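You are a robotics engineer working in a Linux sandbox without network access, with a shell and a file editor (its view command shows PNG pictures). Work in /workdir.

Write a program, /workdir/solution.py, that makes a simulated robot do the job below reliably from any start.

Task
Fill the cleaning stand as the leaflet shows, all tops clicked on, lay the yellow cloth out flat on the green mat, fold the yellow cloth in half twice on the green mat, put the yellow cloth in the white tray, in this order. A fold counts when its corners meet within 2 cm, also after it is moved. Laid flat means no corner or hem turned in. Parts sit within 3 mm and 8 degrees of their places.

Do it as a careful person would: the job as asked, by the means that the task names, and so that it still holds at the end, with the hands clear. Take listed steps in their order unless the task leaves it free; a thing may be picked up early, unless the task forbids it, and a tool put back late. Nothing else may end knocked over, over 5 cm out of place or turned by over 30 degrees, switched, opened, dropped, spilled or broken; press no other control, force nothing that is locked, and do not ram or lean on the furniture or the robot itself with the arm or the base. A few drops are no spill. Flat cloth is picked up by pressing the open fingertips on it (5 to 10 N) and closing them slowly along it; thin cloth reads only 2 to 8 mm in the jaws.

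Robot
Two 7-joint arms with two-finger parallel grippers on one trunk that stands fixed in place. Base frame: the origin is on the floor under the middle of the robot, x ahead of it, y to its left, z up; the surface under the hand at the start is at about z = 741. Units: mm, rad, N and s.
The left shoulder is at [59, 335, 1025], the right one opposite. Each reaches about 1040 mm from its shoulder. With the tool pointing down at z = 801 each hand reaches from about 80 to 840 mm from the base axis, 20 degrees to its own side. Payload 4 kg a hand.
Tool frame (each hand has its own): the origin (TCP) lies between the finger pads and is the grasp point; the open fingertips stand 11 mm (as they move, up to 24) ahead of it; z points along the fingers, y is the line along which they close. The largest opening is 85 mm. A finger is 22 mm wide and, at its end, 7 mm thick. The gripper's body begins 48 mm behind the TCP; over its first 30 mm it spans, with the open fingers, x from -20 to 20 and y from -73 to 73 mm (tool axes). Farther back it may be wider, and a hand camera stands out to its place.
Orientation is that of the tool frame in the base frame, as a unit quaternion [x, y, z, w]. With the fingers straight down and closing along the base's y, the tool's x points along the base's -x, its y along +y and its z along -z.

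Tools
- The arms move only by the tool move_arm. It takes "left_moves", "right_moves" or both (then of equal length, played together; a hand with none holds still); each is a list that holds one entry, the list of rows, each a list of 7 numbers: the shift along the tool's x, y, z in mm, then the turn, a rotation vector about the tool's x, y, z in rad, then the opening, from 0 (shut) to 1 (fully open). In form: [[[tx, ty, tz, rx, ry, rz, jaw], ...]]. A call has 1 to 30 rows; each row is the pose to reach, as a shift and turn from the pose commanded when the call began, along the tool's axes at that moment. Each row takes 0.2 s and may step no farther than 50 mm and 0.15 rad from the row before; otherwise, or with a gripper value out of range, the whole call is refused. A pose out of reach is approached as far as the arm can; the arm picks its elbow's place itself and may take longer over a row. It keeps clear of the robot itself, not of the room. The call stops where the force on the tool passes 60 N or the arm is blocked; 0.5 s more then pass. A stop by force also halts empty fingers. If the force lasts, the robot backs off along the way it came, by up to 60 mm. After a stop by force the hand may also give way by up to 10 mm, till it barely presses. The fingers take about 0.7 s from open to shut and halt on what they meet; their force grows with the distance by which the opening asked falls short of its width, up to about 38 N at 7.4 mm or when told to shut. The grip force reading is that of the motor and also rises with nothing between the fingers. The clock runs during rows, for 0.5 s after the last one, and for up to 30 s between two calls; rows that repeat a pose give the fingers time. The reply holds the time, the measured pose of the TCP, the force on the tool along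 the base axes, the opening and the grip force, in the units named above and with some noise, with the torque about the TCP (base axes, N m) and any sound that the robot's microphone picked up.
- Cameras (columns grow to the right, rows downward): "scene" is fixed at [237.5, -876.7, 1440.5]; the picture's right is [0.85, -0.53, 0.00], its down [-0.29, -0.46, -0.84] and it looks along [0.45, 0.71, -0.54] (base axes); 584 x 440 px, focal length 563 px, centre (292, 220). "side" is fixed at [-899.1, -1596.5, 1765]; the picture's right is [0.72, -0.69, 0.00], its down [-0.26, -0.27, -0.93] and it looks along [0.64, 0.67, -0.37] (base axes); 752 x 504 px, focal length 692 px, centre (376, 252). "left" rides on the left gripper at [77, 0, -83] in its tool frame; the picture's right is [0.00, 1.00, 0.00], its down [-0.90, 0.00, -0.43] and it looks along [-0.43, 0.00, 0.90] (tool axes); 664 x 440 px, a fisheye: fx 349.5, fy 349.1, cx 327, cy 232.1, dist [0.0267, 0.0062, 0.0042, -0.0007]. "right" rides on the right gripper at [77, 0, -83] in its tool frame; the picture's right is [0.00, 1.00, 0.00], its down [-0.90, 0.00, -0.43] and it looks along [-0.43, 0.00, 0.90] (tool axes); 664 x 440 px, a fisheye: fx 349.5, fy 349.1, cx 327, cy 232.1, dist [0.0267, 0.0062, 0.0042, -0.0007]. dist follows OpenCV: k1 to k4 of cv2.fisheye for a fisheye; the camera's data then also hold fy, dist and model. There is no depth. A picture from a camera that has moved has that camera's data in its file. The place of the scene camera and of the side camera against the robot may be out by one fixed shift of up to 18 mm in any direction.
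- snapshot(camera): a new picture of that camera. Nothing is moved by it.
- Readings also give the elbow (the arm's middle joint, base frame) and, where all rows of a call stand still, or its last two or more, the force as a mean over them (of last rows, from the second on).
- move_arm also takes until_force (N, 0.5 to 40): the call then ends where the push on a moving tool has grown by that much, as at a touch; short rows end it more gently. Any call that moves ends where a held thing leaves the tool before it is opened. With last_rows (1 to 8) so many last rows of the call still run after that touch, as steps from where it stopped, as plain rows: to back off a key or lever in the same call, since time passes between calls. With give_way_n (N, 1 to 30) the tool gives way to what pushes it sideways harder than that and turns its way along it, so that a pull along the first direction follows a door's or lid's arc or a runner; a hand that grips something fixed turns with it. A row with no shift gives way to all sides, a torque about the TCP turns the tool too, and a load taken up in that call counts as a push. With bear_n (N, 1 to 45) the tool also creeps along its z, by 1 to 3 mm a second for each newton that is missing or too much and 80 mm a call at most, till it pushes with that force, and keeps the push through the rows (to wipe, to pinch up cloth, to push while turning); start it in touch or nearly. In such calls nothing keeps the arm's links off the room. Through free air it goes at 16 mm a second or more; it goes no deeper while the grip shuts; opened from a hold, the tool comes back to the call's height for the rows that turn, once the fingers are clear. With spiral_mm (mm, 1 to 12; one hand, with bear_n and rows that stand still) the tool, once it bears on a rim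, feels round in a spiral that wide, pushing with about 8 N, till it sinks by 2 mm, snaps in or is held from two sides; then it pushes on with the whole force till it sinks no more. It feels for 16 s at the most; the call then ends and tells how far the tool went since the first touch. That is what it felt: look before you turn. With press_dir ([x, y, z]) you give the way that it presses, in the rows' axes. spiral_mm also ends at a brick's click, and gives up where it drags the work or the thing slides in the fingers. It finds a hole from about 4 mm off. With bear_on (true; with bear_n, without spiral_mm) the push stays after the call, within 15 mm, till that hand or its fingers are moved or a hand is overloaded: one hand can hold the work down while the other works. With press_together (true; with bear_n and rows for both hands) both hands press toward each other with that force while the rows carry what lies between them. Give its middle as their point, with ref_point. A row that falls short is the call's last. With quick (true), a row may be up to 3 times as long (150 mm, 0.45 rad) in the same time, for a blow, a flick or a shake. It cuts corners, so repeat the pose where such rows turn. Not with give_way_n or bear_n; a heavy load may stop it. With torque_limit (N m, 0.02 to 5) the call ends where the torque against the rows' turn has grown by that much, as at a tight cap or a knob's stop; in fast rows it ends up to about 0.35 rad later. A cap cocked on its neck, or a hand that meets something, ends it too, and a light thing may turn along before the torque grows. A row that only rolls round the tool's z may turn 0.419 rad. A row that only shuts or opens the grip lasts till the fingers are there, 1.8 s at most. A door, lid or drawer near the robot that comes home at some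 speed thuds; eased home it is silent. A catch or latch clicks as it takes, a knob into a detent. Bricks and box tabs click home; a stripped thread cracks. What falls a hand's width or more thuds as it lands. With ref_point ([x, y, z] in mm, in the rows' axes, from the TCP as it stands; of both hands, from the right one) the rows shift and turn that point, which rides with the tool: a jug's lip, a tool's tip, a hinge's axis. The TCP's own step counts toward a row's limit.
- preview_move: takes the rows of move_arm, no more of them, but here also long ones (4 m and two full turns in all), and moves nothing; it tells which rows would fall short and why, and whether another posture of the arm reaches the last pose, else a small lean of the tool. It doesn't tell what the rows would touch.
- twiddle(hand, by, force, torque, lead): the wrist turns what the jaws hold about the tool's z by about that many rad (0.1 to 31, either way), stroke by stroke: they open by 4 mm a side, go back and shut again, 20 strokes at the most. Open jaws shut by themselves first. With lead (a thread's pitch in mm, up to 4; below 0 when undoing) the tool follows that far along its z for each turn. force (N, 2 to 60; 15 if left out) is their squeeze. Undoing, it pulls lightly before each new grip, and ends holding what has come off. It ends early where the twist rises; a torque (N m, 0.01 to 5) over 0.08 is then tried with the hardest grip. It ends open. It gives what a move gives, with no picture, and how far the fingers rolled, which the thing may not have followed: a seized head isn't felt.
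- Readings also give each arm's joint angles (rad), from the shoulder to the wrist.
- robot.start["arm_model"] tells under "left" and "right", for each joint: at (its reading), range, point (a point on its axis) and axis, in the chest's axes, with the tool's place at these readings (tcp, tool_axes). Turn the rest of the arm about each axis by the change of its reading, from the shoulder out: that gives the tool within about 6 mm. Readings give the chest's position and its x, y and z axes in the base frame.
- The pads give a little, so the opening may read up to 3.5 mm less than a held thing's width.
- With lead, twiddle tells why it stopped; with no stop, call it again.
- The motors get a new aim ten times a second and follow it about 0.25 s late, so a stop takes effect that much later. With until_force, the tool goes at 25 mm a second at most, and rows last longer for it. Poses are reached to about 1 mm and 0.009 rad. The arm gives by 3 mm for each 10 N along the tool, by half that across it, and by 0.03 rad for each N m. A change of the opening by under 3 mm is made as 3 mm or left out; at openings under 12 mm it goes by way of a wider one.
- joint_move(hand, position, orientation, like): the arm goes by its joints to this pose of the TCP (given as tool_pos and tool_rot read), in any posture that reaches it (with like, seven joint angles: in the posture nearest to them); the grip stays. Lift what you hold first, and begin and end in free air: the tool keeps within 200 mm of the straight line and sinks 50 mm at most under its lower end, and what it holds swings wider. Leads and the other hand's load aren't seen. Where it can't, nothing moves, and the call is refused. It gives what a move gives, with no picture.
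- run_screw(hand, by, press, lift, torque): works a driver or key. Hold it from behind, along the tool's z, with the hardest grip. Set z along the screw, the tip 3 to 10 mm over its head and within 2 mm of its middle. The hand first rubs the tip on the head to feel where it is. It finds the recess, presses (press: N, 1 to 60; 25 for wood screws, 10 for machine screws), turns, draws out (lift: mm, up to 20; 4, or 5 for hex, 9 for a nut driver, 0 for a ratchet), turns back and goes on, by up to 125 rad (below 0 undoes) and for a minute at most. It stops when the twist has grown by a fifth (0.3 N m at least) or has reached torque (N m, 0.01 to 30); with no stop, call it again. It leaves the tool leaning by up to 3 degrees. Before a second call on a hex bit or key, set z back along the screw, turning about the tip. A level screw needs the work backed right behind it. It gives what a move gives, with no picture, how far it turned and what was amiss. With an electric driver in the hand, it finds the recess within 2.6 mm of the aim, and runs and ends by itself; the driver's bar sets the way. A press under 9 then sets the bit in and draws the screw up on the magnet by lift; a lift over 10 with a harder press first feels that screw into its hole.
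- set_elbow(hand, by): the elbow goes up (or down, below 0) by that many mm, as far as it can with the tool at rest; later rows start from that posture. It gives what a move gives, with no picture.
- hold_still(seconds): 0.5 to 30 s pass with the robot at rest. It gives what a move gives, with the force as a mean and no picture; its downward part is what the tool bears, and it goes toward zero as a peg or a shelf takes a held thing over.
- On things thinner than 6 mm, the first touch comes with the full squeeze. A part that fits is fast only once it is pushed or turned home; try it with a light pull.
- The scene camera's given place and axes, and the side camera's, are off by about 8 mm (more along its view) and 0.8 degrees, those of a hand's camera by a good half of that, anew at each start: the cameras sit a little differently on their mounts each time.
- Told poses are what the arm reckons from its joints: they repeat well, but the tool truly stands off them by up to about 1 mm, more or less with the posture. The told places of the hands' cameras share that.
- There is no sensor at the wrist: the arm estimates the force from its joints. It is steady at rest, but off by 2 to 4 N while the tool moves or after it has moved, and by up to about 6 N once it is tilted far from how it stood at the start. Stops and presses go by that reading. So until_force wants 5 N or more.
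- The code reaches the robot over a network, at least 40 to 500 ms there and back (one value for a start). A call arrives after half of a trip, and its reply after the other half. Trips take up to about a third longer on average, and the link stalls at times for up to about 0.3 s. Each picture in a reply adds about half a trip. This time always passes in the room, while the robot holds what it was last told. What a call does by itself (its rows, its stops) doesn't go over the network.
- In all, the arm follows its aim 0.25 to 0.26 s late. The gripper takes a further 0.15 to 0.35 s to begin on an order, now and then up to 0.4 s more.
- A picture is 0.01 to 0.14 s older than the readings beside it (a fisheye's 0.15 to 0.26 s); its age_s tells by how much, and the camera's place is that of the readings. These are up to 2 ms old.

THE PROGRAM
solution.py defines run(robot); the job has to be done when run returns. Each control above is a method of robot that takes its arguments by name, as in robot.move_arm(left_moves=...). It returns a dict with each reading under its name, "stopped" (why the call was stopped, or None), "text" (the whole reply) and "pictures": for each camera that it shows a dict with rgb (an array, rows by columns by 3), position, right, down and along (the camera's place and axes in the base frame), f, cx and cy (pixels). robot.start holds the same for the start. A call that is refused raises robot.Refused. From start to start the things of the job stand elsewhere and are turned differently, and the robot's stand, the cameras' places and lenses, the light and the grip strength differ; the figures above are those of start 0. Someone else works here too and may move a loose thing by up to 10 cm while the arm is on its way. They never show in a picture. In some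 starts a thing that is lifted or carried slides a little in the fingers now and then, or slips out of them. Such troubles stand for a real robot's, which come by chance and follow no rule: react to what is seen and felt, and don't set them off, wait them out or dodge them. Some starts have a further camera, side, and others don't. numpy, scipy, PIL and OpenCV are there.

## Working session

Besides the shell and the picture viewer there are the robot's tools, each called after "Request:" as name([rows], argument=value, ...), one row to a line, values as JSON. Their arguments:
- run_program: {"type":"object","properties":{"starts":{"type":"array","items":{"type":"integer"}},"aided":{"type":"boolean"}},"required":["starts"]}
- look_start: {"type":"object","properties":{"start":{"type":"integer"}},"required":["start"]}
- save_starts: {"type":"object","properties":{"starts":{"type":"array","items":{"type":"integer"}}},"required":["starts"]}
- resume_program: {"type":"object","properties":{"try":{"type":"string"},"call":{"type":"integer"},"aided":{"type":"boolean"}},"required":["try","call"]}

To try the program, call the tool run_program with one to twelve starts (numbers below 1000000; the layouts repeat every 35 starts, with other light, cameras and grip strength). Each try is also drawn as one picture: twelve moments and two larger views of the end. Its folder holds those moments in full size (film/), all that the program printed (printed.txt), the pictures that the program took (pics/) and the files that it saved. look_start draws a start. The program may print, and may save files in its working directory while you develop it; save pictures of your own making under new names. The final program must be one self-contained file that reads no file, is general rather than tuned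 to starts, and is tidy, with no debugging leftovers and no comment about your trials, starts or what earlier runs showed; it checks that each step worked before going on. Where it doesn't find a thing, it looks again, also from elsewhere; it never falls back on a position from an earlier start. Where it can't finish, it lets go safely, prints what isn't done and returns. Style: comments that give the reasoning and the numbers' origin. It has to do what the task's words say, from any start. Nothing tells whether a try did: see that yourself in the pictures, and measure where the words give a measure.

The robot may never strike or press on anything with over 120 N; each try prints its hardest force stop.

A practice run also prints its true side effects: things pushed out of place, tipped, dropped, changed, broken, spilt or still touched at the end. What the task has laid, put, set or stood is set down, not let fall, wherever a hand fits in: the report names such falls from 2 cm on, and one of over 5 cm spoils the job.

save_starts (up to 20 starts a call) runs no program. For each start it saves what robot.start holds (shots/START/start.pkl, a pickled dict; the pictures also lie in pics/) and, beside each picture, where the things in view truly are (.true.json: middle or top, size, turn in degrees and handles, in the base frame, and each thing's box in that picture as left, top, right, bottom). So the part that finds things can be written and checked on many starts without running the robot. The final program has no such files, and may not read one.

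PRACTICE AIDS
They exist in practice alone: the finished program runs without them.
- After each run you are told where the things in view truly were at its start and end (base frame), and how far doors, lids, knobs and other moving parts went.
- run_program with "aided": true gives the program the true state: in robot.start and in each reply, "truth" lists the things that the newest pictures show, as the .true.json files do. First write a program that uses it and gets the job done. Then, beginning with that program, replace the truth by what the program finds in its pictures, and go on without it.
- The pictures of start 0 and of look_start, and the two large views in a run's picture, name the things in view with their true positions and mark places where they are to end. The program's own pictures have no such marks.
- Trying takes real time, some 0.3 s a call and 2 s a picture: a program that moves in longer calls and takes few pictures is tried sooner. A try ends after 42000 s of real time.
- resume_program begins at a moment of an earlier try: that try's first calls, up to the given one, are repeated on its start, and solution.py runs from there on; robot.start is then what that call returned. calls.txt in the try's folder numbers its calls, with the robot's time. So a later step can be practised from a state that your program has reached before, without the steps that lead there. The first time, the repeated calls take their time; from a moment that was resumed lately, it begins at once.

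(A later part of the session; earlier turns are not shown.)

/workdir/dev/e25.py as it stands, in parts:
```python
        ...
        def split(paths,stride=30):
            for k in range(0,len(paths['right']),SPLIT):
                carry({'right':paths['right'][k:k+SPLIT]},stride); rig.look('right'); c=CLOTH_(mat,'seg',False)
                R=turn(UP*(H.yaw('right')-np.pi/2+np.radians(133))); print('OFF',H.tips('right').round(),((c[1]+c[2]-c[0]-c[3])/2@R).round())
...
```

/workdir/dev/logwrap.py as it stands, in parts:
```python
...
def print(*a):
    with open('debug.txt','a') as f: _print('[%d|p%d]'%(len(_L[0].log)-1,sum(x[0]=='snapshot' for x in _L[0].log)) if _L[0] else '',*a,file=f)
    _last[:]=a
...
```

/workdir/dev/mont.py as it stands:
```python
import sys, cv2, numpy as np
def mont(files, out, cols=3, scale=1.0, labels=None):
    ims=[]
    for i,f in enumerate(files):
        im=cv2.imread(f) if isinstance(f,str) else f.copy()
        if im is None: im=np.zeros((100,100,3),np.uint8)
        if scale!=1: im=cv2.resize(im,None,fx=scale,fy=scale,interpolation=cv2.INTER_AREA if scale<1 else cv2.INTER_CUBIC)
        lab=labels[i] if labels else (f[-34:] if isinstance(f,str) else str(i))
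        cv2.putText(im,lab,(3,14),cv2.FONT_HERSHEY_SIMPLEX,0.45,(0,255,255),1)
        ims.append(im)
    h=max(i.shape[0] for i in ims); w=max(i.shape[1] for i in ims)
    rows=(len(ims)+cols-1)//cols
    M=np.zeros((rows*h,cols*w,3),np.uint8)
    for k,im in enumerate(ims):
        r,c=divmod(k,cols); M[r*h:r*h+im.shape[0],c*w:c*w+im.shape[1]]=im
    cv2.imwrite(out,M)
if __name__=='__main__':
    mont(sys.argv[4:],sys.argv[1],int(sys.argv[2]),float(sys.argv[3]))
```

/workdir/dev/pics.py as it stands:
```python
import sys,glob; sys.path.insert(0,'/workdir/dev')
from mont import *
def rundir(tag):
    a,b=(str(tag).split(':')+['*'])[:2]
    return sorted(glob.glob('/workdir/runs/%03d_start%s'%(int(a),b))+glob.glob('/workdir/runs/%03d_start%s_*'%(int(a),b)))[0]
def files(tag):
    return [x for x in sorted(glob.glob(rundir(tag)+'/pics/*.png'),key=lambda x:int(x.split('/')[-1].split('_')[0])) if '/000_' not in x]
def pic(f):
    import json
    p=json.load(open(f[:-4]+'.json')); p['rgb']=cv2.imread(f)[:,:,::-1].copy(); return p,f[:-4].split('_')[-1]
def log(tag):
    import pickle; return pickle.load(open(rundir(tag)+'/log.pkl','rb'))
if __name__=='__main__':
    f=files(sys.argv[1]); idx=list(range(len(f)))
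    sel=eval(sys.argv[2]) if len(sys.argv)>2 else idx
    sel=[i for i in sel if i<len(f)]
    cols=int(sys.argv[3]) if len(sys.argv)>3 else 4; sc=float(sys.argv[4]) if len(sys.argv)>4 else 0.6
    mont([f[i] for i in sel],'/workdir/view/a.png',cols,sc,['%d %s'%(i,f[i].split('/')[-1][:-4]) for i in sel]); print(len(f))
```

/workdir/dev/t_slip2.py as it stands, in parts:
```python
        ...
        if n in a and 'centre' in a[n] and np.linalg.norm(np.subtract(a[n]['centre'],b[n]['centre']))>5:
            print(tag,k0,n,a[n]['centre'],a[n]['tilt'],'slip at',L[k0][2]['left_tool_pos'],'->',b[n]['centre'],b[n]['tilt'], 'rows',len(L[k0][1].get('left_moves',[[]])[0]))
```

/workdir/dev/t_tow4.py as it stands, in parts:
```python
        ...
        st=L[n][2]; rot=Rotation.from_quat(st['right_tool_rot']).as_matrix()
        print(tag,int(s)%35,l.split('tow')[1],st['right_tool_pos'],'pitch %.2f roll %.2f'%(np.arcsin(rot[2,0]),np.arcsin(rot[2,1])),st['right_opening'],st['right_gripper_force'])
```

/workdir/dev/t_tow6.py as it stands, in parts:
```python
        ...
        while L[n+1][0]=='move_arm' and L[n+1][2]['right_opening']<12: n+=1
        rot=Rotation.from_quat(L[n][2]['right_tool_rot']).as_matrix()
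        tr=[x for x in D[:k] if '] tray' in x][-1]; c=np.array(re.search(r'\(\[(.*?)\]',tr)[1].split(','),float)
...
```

View /workdir/view/a.png

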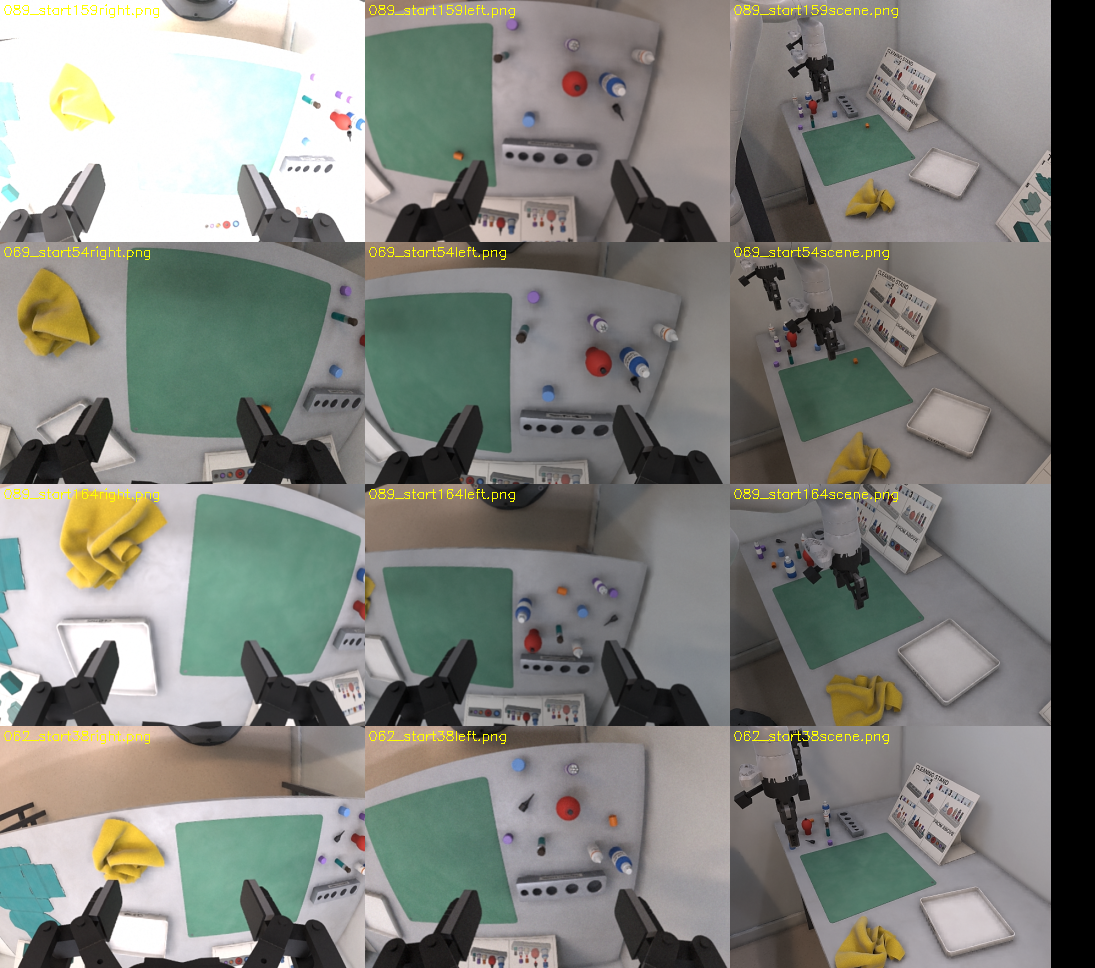

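```bash
cd /workdir/dev; cat > /tmp/v.py <<'E'
import sys,glob,pickle; sys.path.insert(0,'/workdir/dev')
from pics import *
F=[]
for t in ('89:159','69:54','89:164','62:38'):
    d=rundir(t); F+=[d+'/pics/000_right.png',d+'/pics/000_left.png',d+'/pics/000_scene.png']
    s=log(t)[0][2]; print(t,s['left_tool_pos'],s['right_tool_pos'],s['right_tool_rot'])
mont(F,'/workdir/view/a.png',3,0.55,[f.split('/')[-3]+f.split('_')[-1] for f in F])
O=[]
for f in glob.glob('/workdir/runs/*/pics/000_right.png')+glob.glob('/workdir/shots/*/pics/*right.png'):
    if 'from' in f or f.split('/')[-3].count('_')>1: continue
    O.append((f.split('/')[-3].split('start')[-1],int(np.median(cv2.imread(f))),int(np.median(cv2.imread(f.replace('right','left'))))))
O=sorted(set(O),key=lambda o:-o[1]); print(len(O),O[:12],O[-5:]); O.sort(key=lambda o:-o[2]); print(O[:8],O[-5:])
E
python3 /tmp/v.py; cat ../runs/089_start159/pics/000_right.json
```

```text
89:159 [538.5, 294.9, 1021.2] [444.7, -117.7, 1083.2] [0.0, 1.0, 0.0, 0.0]
69:54 [481.0, 253.4, 1005.7] [529.3, -123.8, 996.3] [0.0, 1.0, 0.0, 0.001]
89:164 [416.4, 194.7, 1086.2] [548.7, -303.9, 995.0] [0.0, 1.0, 0.0, 0.0]
62:38 [513.9, 359.1, 1052.9] [436.9, -143.3, 1071.3] [0.0, 1.0, 0.0, 0.0]
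104 [('159', 255, 130), ('15', 185, 122), ('49', 173, 153), ('130', 169, 162), ('164', 168, 110), ('19', 163, 158), ('38', 158, 140), ('57', 158, 119), ('12', 155, 144), ('67', 155, 130), ('4', 154, 134), ('20', 152, 132)] [('45', 102, 107), ('29', 99, 102), ('25', 97, 122), ('35', 93, 125), ('76', 91, 122)]
[('130', 169, 162), ('71', 145, 162), ('19', 163, 158), ('26', 149, 158), ('1', 147, 158), ('156', 150, 155), ('68', 138, 155), ('49', 173, 153)] [('66', 123, 104), ('81', 106, 103), ('29', 99, 102), ('77', 123, 100), ('80', 110, 100)]
{"position": [369.0, -116.5, 1167.4], "right": [0.0008, 1.0, -0.0011], "down": [0.9019, -0.0003, 0.4319], "along": [0.4319, -0.0014, -0.9019], "f": 349.5, "cx": 327.0, "cy": 232.1, "fy": 349.1, "dist": [0.0267, 0.0062, 0.0042, -0.0007], "model": "fisheye", "age_s": 0.208}
```

View /workdir/view/a.png

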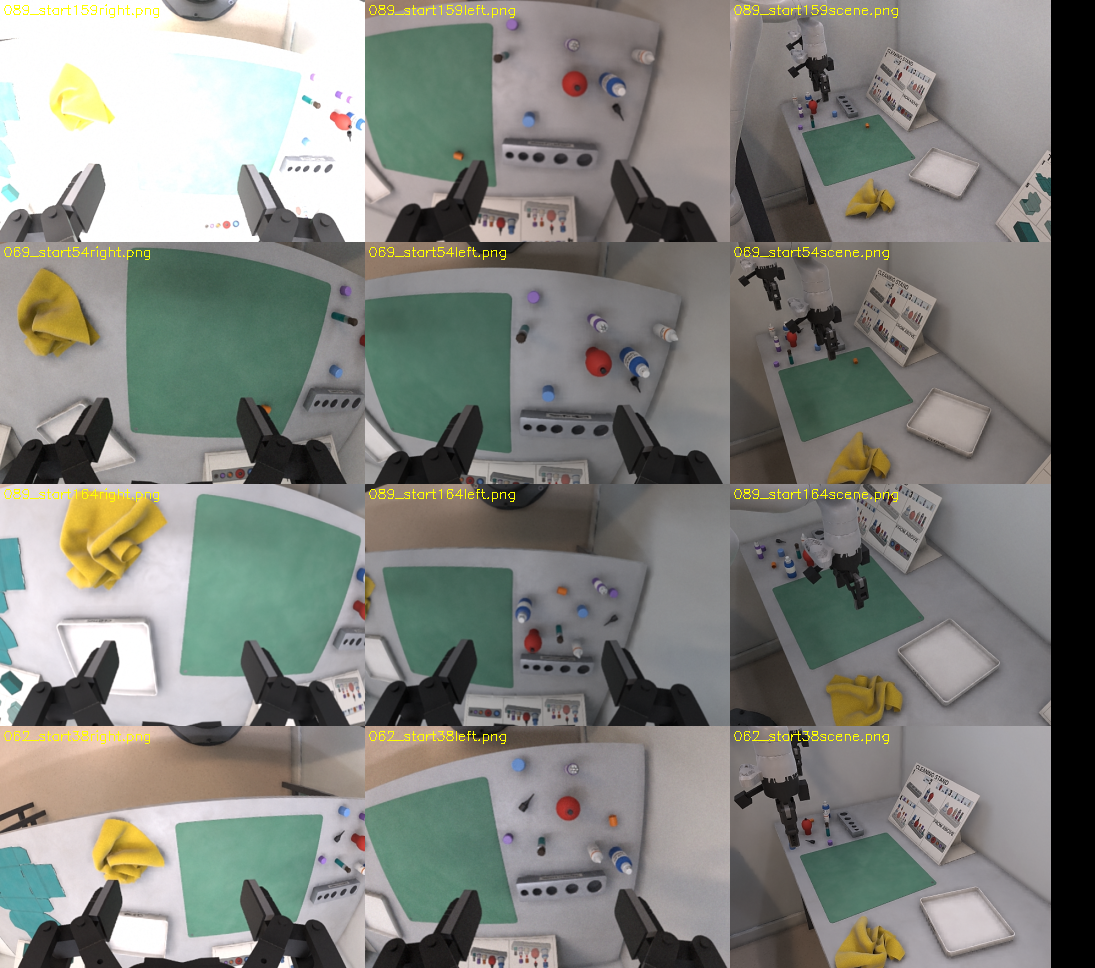

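```bash
cd /workdir && wc -l dev/src/*.py && cat dev/src/80_folder.py
```

```text
    78 dev/src/00_head.py
    38 dev/src/05_gripper.py
   106 dev/src/10_cam.py
   285 dev/src/20_arm.py
   128 dev/src/30_mat.py
   122 dev/src/40_partmodel.py
   165 dev/src/45_partsight.py
    71 dev/src/50_stand.py
   128 dev/src/55_bench.py
   363 dev/src/60_fitter.py
   203 dev/src/70_clothsight.py
   316 dev/src/75_clothhands.py
   348 dev/src/80_folder.py
    51 dev/src/90_main.py
  2402 total

# ---------------------------------------------------------------- spreading and folding

MARGIN = 14.0  # from the middle of a finger to the cloth's edge beside it: half its width and 3 mm
OVERHANG = 25.0  # enough of the strip beyond the bench's edge to be gripped; more would droop too far
CLOTH_STEPS = 40  # five will do when all goes well
STRIP_Y = -40.0  # where the strip is laid: the left hand stays well off the stand


class Folder:
    """Spreads, folds and puts away the cloth. Places are in the mat's axes."""

    def __init__(self, rig, bench):
        self.rig, self.mat, self.hands = rig, bench.mat, ClothHands(rig, bench)
        self.place = np.array([-80.0, -370.0, 0.0])  # where to look first
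        self.folds = 0  # how often the cloth was folded since it lay flat
        self.shakes = self.lays = 0  # how often it was shaken out, and laid again since
        self.ironings = 0  # a ripple in a corner that outlasts them has to be put up with
        self.open_corner = None  # where the second fold was to bring all corners together
        self.towed_way = None  # once it is on its way to the tray: from its middle to where both folds meet

    def look(self):
        park(self.rig, "left")
        patch = self.hands.see(self.place)
        self.place = patch.middle
        return patch

    def find_tray(self):
        """Look from two sides, and from more if that doesn't show it."""
        views = []
        for x, y, yaw in ((200, -320, -0.5), (200, -320, 0.3), (100, -430, -0.9), (260, -200, 0.0)):
            views.append(self.rig.look_at("right", self.mat.to_base([x, y, 0]), 380, pitched(self.mat.yaw + yaw, 0.75), 0.36))
            if len(views) > 1 and (tray := search_tray(views, self.mat)):
                return tray
        raise Trouble("the white tray is not in view")

    def lay_abreast(self, end, way, hang, drag, half=0.0, yaw=0.0, left_lower=0.0):
        """Lift the cloth with both hands until it hangs free, turn to face `yaw`, stretch it to twice
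        `half` if it is held closer, and lay it out toward `way`; the hands' middle ends at `end`."""
        hands = self.hands
        middle, apart, facing = hands.grips()
        hands.carry({hand: [(at_height(hands.tips(hand), max(90, middle[2])), hands.yaw(hand), 0)] for hand in HANDS})
        top, *path = laying_path(np.array(end, float), way, hang, drag)
        places = np.linspace(at_height(middle, max(middle[2], top[2])), top, 7)
        hands.carry_abreast(list(zip(places, np.linspace(facing, yaw, 7))), apart)
        hands.widen(half)
        half = hands.grips()[1] if half > apart else apart
        print('abreast', half, *[self.rig.force(h) for h in HANDS]); CLOTH_(self.mat, 'hang') #DEV
        hands.carry_abreast([(place, yaw) for place in path], half, 25, left_lower)
        self.place = at_height(end - way * hang / 3, 0)

    def take_hold(self, patch):
        """Get the cloth into the right hand by as few layers as can be: layers that are crushed
        together stay puckered. Best is a smooth place, else a heap's rim."""
        hands, (smooth, radius) = self.hands, patch.smooth_place()
        heaped = radius < 52
        tips = [patch.outline[np.argmax(patch.outline @ heading(2.0 - 1.3 * k))] for k in range(5 * heaped)]
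        spots = [(tip + 30 * patch.inward(tip), bearing(patch.inward(tip))) for tip in tips]
        poses = []
        for spot, way in spots + [(smooth, 0.8 * self.shakes), (patch.middle, 0.0)]:
            with contextlib.suppress(Trouble):
                yaws = sorted(wrap(way + np.array([0, np.pi])), key=lambda yaw: abs(yaw + 0.3))
                poses.append(hands.pinch_pose("right", spot, yaws))
        if not poses:
            raise Trouble("there is no place to take hold of the cloth")
        pos, rot = poses[self.shakes % len(poses)]
        self.shakes += 1
        hands.approach(patch, {"right": (pos, rot)}, 0)
        self.rig.go("right", pos + 12 * UP, rot, stride=12)
        if not (heaped and hands.shut_on("right")):  # a pleat that stands up needs no pressing
            hands.gather({"right": (pos, rot)})
        hands.carry({"right": [(at_height(place, z), hands.yaw("right"), 0)
                               for place, z in ((hands.tips("right"), 70), (patch.middle, 300))]})

    def shake_out(self, patch):
        """Passed from hand to hand by whatever hangs lowest, the cloth untangles and comes to hang by two
        opposite corners. Whatever fails after that, one hand keeps its corner, and the passing goes on."""
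        hands = self.hands
        self.folds, self.towed_way, self.lays = 0, None, 0
        self.take_hold(patch)
        for attempt in range(5):
            if self.rig.state['time_s'] > TIME_LIMIT: raise Trouble('dev time limit') #DEV
            if firm := "left" in hands.holding:  # only a corner that was taken in the air is sure to stand a pull
                hands.hand_over("right")
            hands.hand_over("left")
            if hands.grips()[1] > 135 and self.rig.opening("left") < 2.6:  # it hung long, and this is one layer
                try:
                    hands.widen(190 * firm)
                    self.change_to_next_corner(attempt)
                    # Taken in the air, the left corner curls, and its side hangs that much shorter.
                    return self.lay_flat(25, half=CLOTH / 2 - 24, left_lower=55)
                except Trouble as trouble:
                    print('TROUBLE', trouble) #DEV
                    if not hands.keep_one_hold():
                        raise
        raise Trouble("the cloth stays tangled")

    def change_to_next_corner(self, attempt):
        """Laid out by two opposite corners, the cloth is a triangle of two layers. The right hand
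        changes over to its apex, which is a neighbour of the left hand's corner."""
        hands, held = self.hands, np.array([10.0, 165.0, 0.0])
        # It starts low and in front of the bench: drawn up over the edge, the apex can't be tucked under.
        self.lay_abreast(held - hands.grips()[1] * LEFT + (TRAY_RIM + 5) * UP, AHEAD, 140, 190)
        hands.release(["right"])
        patch = hands.see(held - [75, 225, 0], whole=False)
        corner = patch.next_corner(held)
        along = corner.edges[1]
        print('next', corner.tip, corner.flaw, norm(corner.tip - held), along @ unit(held - corner.tip)) #DEV
        if corner.flaw > 2 + attempt / 2:  # if no better one comes, a blunt one has to do
            raise Trouble("no second corner lies open")
        grip = corner.tip + MARGIN * along + (6 + PINCH / 2) * across(-along)
        hands.pinch(patch, {"right": hands.pinch_pose("right", grip, bearing(-along) + np.array([0, 0.3, 0.6, 0.9]))}, 0)

    def poses_abreast(self, left, right, shift, turns=None):
        """For a pinch with both hands at the ends of a line, moved by `shift`. Each hand's camera stands
        that turn off the way which the pair faces: if not given, outward, but never toward the wrists' stops."""
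        along = unit(left - right)
        facing = bearing(-across(along))
        turns = turns or ((np.pi / 2, -np.pi / 2) if abs(facing) < 0.6 else [-np.copysign(np.pi / 2, facing)] * 2)
        grips = (left - MARGIN * along + shift, right + MARGIN * along + shift)
        poses = {hand: self.hands.pinch_pose(hand, grip, [facing + own]) for hand, grip, own in zip(HANDS, grips, turns)}
        if abs(facing) > 1.9 or not self.rig.arms_fit(poses):
            raise Trouble("the arms would be in each other's way")
        return poses

    def lay_flat(self, y=0.0, **hold):
        """Lay the cloth, held by two corners, toward the robot and on over the bench's edge, where the
        pinched hem falls out by its weight. Then draw it back onto the mat, pressing on its far corners.
        One hand or the other has it all the time, so it can't slide off the bench."""
        hands = self.hands
        self.lay_abreast([BENCH_FRONT - 30, y, 20], -AHEAD, 245, 130, **hold)
        hands.release(["left"])
        patch = hands.see([-140, y + 70, 0], whole=False, hand="left")
        if patch.area < 0.4 * CLOTH ** 2:
            raise Trouble("the cloth lies doubled")
        inner = patch.grid[patch.depth > 21]
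        right = inner[np.argmax(inner @ (AHEAD - LEFT))]
        crowding = np.maximum(180 - np.linalg.norm(inner - right, axis=1), 0)  # the hands need that much room
        corner = patch.farthest(AHEAD + LEFT)
        if tucked := corner.flaw > 0.8:  # pressed, a corner that is tucked under would stay so for good
            crowding += np.maximum(70 - np.linalg.norm(inner - corner.tip, axis=1), 0)
        starts = {"left": inner[np.argmax(inner @ (AHEAD + LEFT) - 20 * crowding)], "right": right}
        spin, goals = 0.0, {hand: (CLOTH / 2 - 22) * (AHEAD + side * LEFT) - 30 * AHEAD for hand, side in SIDES.items()}
        if tucked or norm(starts["left"] - right) < 0.72 * CLOTH:
            # A side is turned in. The right one is swung round to where both hands can take it.
            spin = np.clip(-0.42 - bearing(right - hands.tips("right")), -0.8, 0)
            span = turn(spin * UP) @ (starts["left"] - right)
            goals["right"] = np.array([min(73, 150 - span[0]), -138, 0])  # the left hand reaches no farther
            goals["left"] = goals["right"] + span
        print('tug', starts, goals, spin) #DEV
        poses = {hand: hands.pose(start, turn(-spin * UP) @ hands.pinch_pose(hand, goals[hand], [0, -0.8], 15)[1])
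                 for hand, start in starts.items()}
        for hand, pose in poses.items():
            if hand in hands.holding:
                hands.release([hand])
            hands.approach(patch, {hand: pose}, 0, 0)
            hands.touch(hand, *pose)
        hands.slide({hand: goals[hand] - starts[hand] for hand in HANDS},
                    [(share, 0, 0) for share in (0, 0, *np.linspace(0, 1, 20), 1, 1)], spin, bear_n=6)
        self.place = -30 * AHEAD

    def spread(self, patch):
        """One step toward a flat cloth: it is laid again from one of its edges, ironed, or else shaken out."""
        self.folds, self.towed_way, self.lays = 0, None, self.lays + 1
        plans = []
        for left, right in patch.true_edges():
            side = (right - left) / CLOTH
            # Best is an edge of full length; the right one turns the cloth, so other corners hang free next.
            merit = across(side)[1] + 15 * min(norm(side), 0.97)
            with contextlib.suppress(Trouble):
                plans.append((merit, self.poses_abreast(left, right, (8 + PINCH / 2) * unit(across(side)))))
        print('edges', [round(bearing(across(b - a)), 1) for a, b in patch.true_edges()]) #DEV
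        # The near corners have just hung free, and two more layings open the far ones, unless they are puckered.
        worst = max(patch.four_corners()[:2 if self.lays < 3 else 4], key=patch.flaw_at)
        if (not plans or self.lays == 3) and patch.area > 0.93 * CLOTH ** 2 and patch.flaw_at(worst) > 1:
            print('IRON') #DEV
            self.ironings += 1
            self.hands.iron(patch, worst)
        elif not plans or self.lays > 5 or patch.area < 0.55 * CLOTH ** 2:
            self.shake_out(patch)
        else:
            _, poses = max(plans, key=lambda plan: plan[0])
            print('facing %.1f' % bearing(across((poses['right'][0] - poses['left'][0]) @ self.mat.rot))) #DEV
            self.hands.pinch(patch, poses)
            self.lay_flat()

    def fold_once(self, patch):
        """Lifted by its middle line, the cloth hangs in two equal halves. It is laid on the mat so, with
        an end of that strip toward the robot, and then drawn on till this end is over the bench's edge."""
        hands = self.hands
        near_left, near_right, far_right, far_left = (corner.point for corner in patch.four_corners())
        hands.pinch(patch, self.poses_abreast((near_left + far_left) / 2, (near_right + far_right) / 2, 0, [-np.pi / 2] * 2))
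        end = np.array([BENCH_FRONT - OVERHANG + CLOTH / 2, STRIP_Y - CLOTH / 4 + PINCH / 2, 8])
        self.lay_abreast(end + [85, 85, 0], -LEFT, (CLOTH - PINCH) / 2, 70, yaw=np.pi / 2)
        self.rig.fingers(HANDS, [0] * 5)  # time to settle
        # The lower half lags as it is drawn along; the last stretch, straight across, brings it back in line.
        hands.carry_abreast([(end + 35 * LEFT, np.pi / 2), (end, np.pi / 2)], hands.grips()[1], stride=25)
        self.place = at_height(end + CLOTH / 6 * LEFT, 0)
        # The fold stands between the fingers; as they open, the rear ones tip it over.
        hands.slide(dict.fromkeys(HANDS, -LEFT),
                    [(2, 0, 20), (6, 0, 40), (14, 0, 60), (24, 0, 60), (34, 2, 60), (44, 10, 60), (48, 30, 60)])

    def fold_again(self, patch):
        """From both sides the hands take the strip's overhanging end by its faces, which is the one sure way
        to get both layers, and turn it over onto the far end by rolling their wrists."""
        rig, mat, hands, way = self.rig, self.mat, self.hands, -patch.box()[1]
        corners = dict(zip(("right", "left"), (corner.point for corner in patch.four_corners()[2:])))

        def pose(hand, inside, z, opening, angle=0.0, forward=0.0, dip=0.47):
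            """With the lower fingertip that far inside the strip's side, after that much of the half turn."""
            side, share = SIDES[hand], (1 - np.cos(angle)) / 2
            run = (corners[hand][0] - BENCH_FRONT + 23) / way[0]  # the fingers' links pass the bench with 3 mm to spare
            tip = corners[hand] + (share * (2 * run - CLOTH) - run + forward) * way - side * inside * across(way)
            tip += share * np.array([-6, 2, 0])  # the upper half creeps forward as it settles, and to the right when towed
            dip += 0.25 * (angle / np.pi - np.sin(angle))  # as little as keeps the hand off the bench
            rot = (turn((mat.yaw + share * bearing(way)) * UP) @ turn(side * dip * AHEAD) @ turn(angle * LEFT)
                   @ np.column_stack([AHEAD, side * UP, -side * LEFT]))
            return mat.to_base(tip + z * UP) + rot @ [0, np.copysign(opening / 2, rot[2, 1]), -tip_ahead(opening)], rot

        def move(stages):
            return rig.send({hand: [(*rig.row_to(hand, *pose(hand, *stage)), rig.jaws[hand] if hands.holding else stage[2])
                                    for stage in stages + stages[-1:] * 2] for hand in HANDS})

        # The wrists go down first: level with the shoulders, they would be too near to them.
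        way_in = {hand: [pose(hand, -70, 80, 60, forward=55), pose(hand, -60, 50, 60, forward=40, dip=0.1),
                         pose(hand, -60, 50, 60, dip=0.1)] for hand in HANDS}
        arc = [(31, 5 + 11 * angle / np.pi + 100 * np.sin(angle), TWO_LAYERS, angle) for angle in np.linspace(0, np.pi, 27)[1:]]
        for hand in ("right", "left"):
            rig.jaws[hand] = 60
            rig.swing_to(hand, *way_in[hand][0])
        rig.travel(way_in, stride=25, within=1.5)
        try:
            rig.travel({hand: [pose(hand, -35, -40, 60), pose(hand, 26, -40, 60)] for hand in HANDS}, stride=10, until_force=14)
            [rig.look(h) for h in HANDS] #DEV
            # The lower fingers lift the end off the bench; pressed down past its edge, it would buckle.
            move([(26, 5 - 45 * opening / 60, opening) for opening in np.linspace(54, TWO_LAYERS, 10)])
            print('faces', [(rig.opening(h), rig.state[h + '_gripper_force']) for h in HANDS]); CLOTH_(mat, 'shut') #DEV
            hands.holding = set(HANDS)
            hands.tighten()
            if ARC_TEST: n = ARC_TEST.pop(); move(arc[:n]); move(arc[n - 1::-1]); raise Trouble('test abort') #DEV
            if move(arc) or not hands.has_hold():  # laid back, the end can be taken again
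                move(arc[np.argmin([norm(pose("right", *stage)[0] - rig.pos("right")) for stage in arc])::-1])
                raise Trouble("the strip's end slipped from the fingers")
        except Trouble:
            hands.holding = set()
            rig.fingers(HANDS, [60])
            rig.play({hand: [(rig.pos(hand) - 70 * rig.rot(hand)[:, 2], rig.rot(hand)), *way_in[hand][::-1]] for hand in HANDS}, 20)
            raise
        print('flipped', [(rig.opening(h), rig.force(h)) for h in HANDS]); CLOTH_(mat, 'flipped') #DEV
        hands.holding = set()
        move([(31, 16, opening, np.pi) for opening in (12, 20, 28, 36, 36, 36)])
        [rig.look(h) for h in HANDS]; CLOTH_(mat, 'opened', False) #DEV
        move([(inside, 16, 36, np.pi) for inside in np.linspace(31, -45, 12)])
        hands.lift(HANDS)
        self.place = (corners["left"] + corners["right"]) / 2 - CLOTH / 4 * way
        self.open_corner = corners["left"]

    def put_away(self, patch):
        """Hung up, the folded cloth would fall open. So it is towed, lying, by the corner where all its
        layers are joined. It follows like a trailer of 100 mm, which runs 0.12 rad askew."""
        hands, (centre, yaw) = self.hands, self.hands.tray
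        corner = patch.farthest(self.towed_way).point
        way = unit(corner - patch.middle)
        first = corner - (PINCH + 100) * way
        diagonal = min(yaw + np.pi / 4 * np.array([-3, -1, 1]), key=lambda angle: abs(angle - bearing(centre - first)))
        final, height, end = diagonal + 0.12, TRAY_RIM + 30, centre + 41 * heading(diagonal + 0.27)
        # In a far tray the hand has to lean, and the cloth then lies farther out. That leaves room to spare the arm's reach.
        lean = yaw_and_lean(hands.reaching("right", end, tool_rot(0))[1])[1] @ self.mat.rot
        last = end - 50 * norm(lean) * lean - 100 * heading(final)
        course = bearing(last - first) if norm(last - first) > 120 else bearing(way)
        stages = ([(first, angle, 20 + 28 * (norm(last - first) < 250)) for angle in np.linspace(bearing(way), course, 5)]
                  + [(axle, course, height) for axle in np.linspace(first, last, 8)[1:]]
                  + [(last, angle, height - 5) for angle in np.linspace(course, final, 4)[1:]] + [(last, final, 22)])
        hands.pinch_corner(patch, corner, -way)
        print('tow', np.degrees([bearing(way), course, diagonal]), lean, (hands.tips("right") - corner) @ way) #DEV
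        try:
            hands.carry({"right": [(axle + 100 * heading(angle) + z * UP, angle + np.pi / 2, 0)
                                   for axle, angle, z in stages]}, stride=8)  # any faster, the rim shifts the layers
        finally:
            self.towed_way = heading(hands.yaw("right") - np.pi / 2)
            self.place = at_height(hands.tips("right"), 0) - 60 * self.towed_way
        print('towed'); self.rig.look('right'); CLOTH_(self.mat, 'towed', False) #DEV
        hands.release(["right"], 30)

    def is_strip(self, patch):
        """Whether the first fold is good, its far corners lying as one, and has its end over the bench's edge."""
        overhangs = [BENCH_FRONT + CLOTH - corner.point[0] for corner in patch.four_corners()[2:]]
        print('overhangs', overhangs) #DEV
        return (patch.is_rectangle(CLOTH - 4, CLOTH / 2, less=24) and patch.creases() < 30
                and patch.four_corners()[3].flaw < 1 and np.allclose(overhangs, OVERHANG + 1, atol=9))

    def is_folded(self, patch):
        """Whether the second fold is good: square, smooth, and with no corner beyond the others."""
        corner = patch.four_corners()[3]
        beyond = np.maximum(corner.point - self.open_corner, 0)
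        print('beyond', beyond) #DEV
        # Of the 20 mm, 7 are kept for the hidden corners and the layers' height.
        return patch.is_rectangle(CLOTH / 2, CLOTH / 2) and patch.creases() < 200 and corner.flaw < 1.2 and norm(beyond) < 13

    def stayed_folded(self, patch):
        """Whether the tow has left the folds whole. Layers that shift by 20 mm make a notch in the open corner."""
        return (patch.is_rectangle(CLOTH / 2, CLOTH / 2, less=25, more=12, share=0.85)
                and patch.farthest(-self.towed_way).flaw < 1.25)

    def step(self, afresh):
        """Look at the cloth and do what comes next; tells whether all is done."""
        if self.hands.tray is None or self.folds == 2:
            park(self.rig, "left")
            self.hands.tray = self.find_tray()
        patch = self.look()
        on_mat = square_radius(patch.outline, np.zeros(3), 0) < self.mat.half + 5
        if afresh:
            self.shake_out(patch)
        elif self.towed_way is not None and self.stayed_folded(patch):
            print('in tray', square_radius(patch.outline, *self.hands.tray) - TRAY / 2) #DEV
            if square_radius(patch.outline, *self.hands.tray) < TRAY / 2 + 5:
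                return True
            self.put_away(patch)
        elif self.folds == 2 and on_mat and self.is_folded(patch):
            self.towed_way = -AHEAD - LEFT
            self.put_away(patch)
        elif self.folds == 1 and self.is_strip(patch):
            self.fold_again(patch)
            self.folds = 2
        elif on_mat and patch.is_flat(self.ironings):
            print('FLAT', patch.creases()) #DEV
            self.fold_once(patch)
            self.folds = 1
        else:
            self.spread(patch)
        return False

    def finish(self):
        setbacks = 0  # in a row; after three, the cloth is taken up afresh
        for _ in range(CLOTH_STEPS):
            try:
                print('=====', self.folds, self.rig.state['time_s']) #DEV
                if self.step(afresh=setbacks > 2):
                    return
                setbacks = 0
            except Trouble as trouble:
                print('TROUBLE', trouble) #DEV
                setbacks += 1
                self.hands.let_go()
                if setbacks > 7:
                    raise
            if self.rig.state['time_s'] > TIME_LIMIT: raise Trouble('dev time limit') #DEV
        raise Trouble("the cloth takes too many tries")
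```

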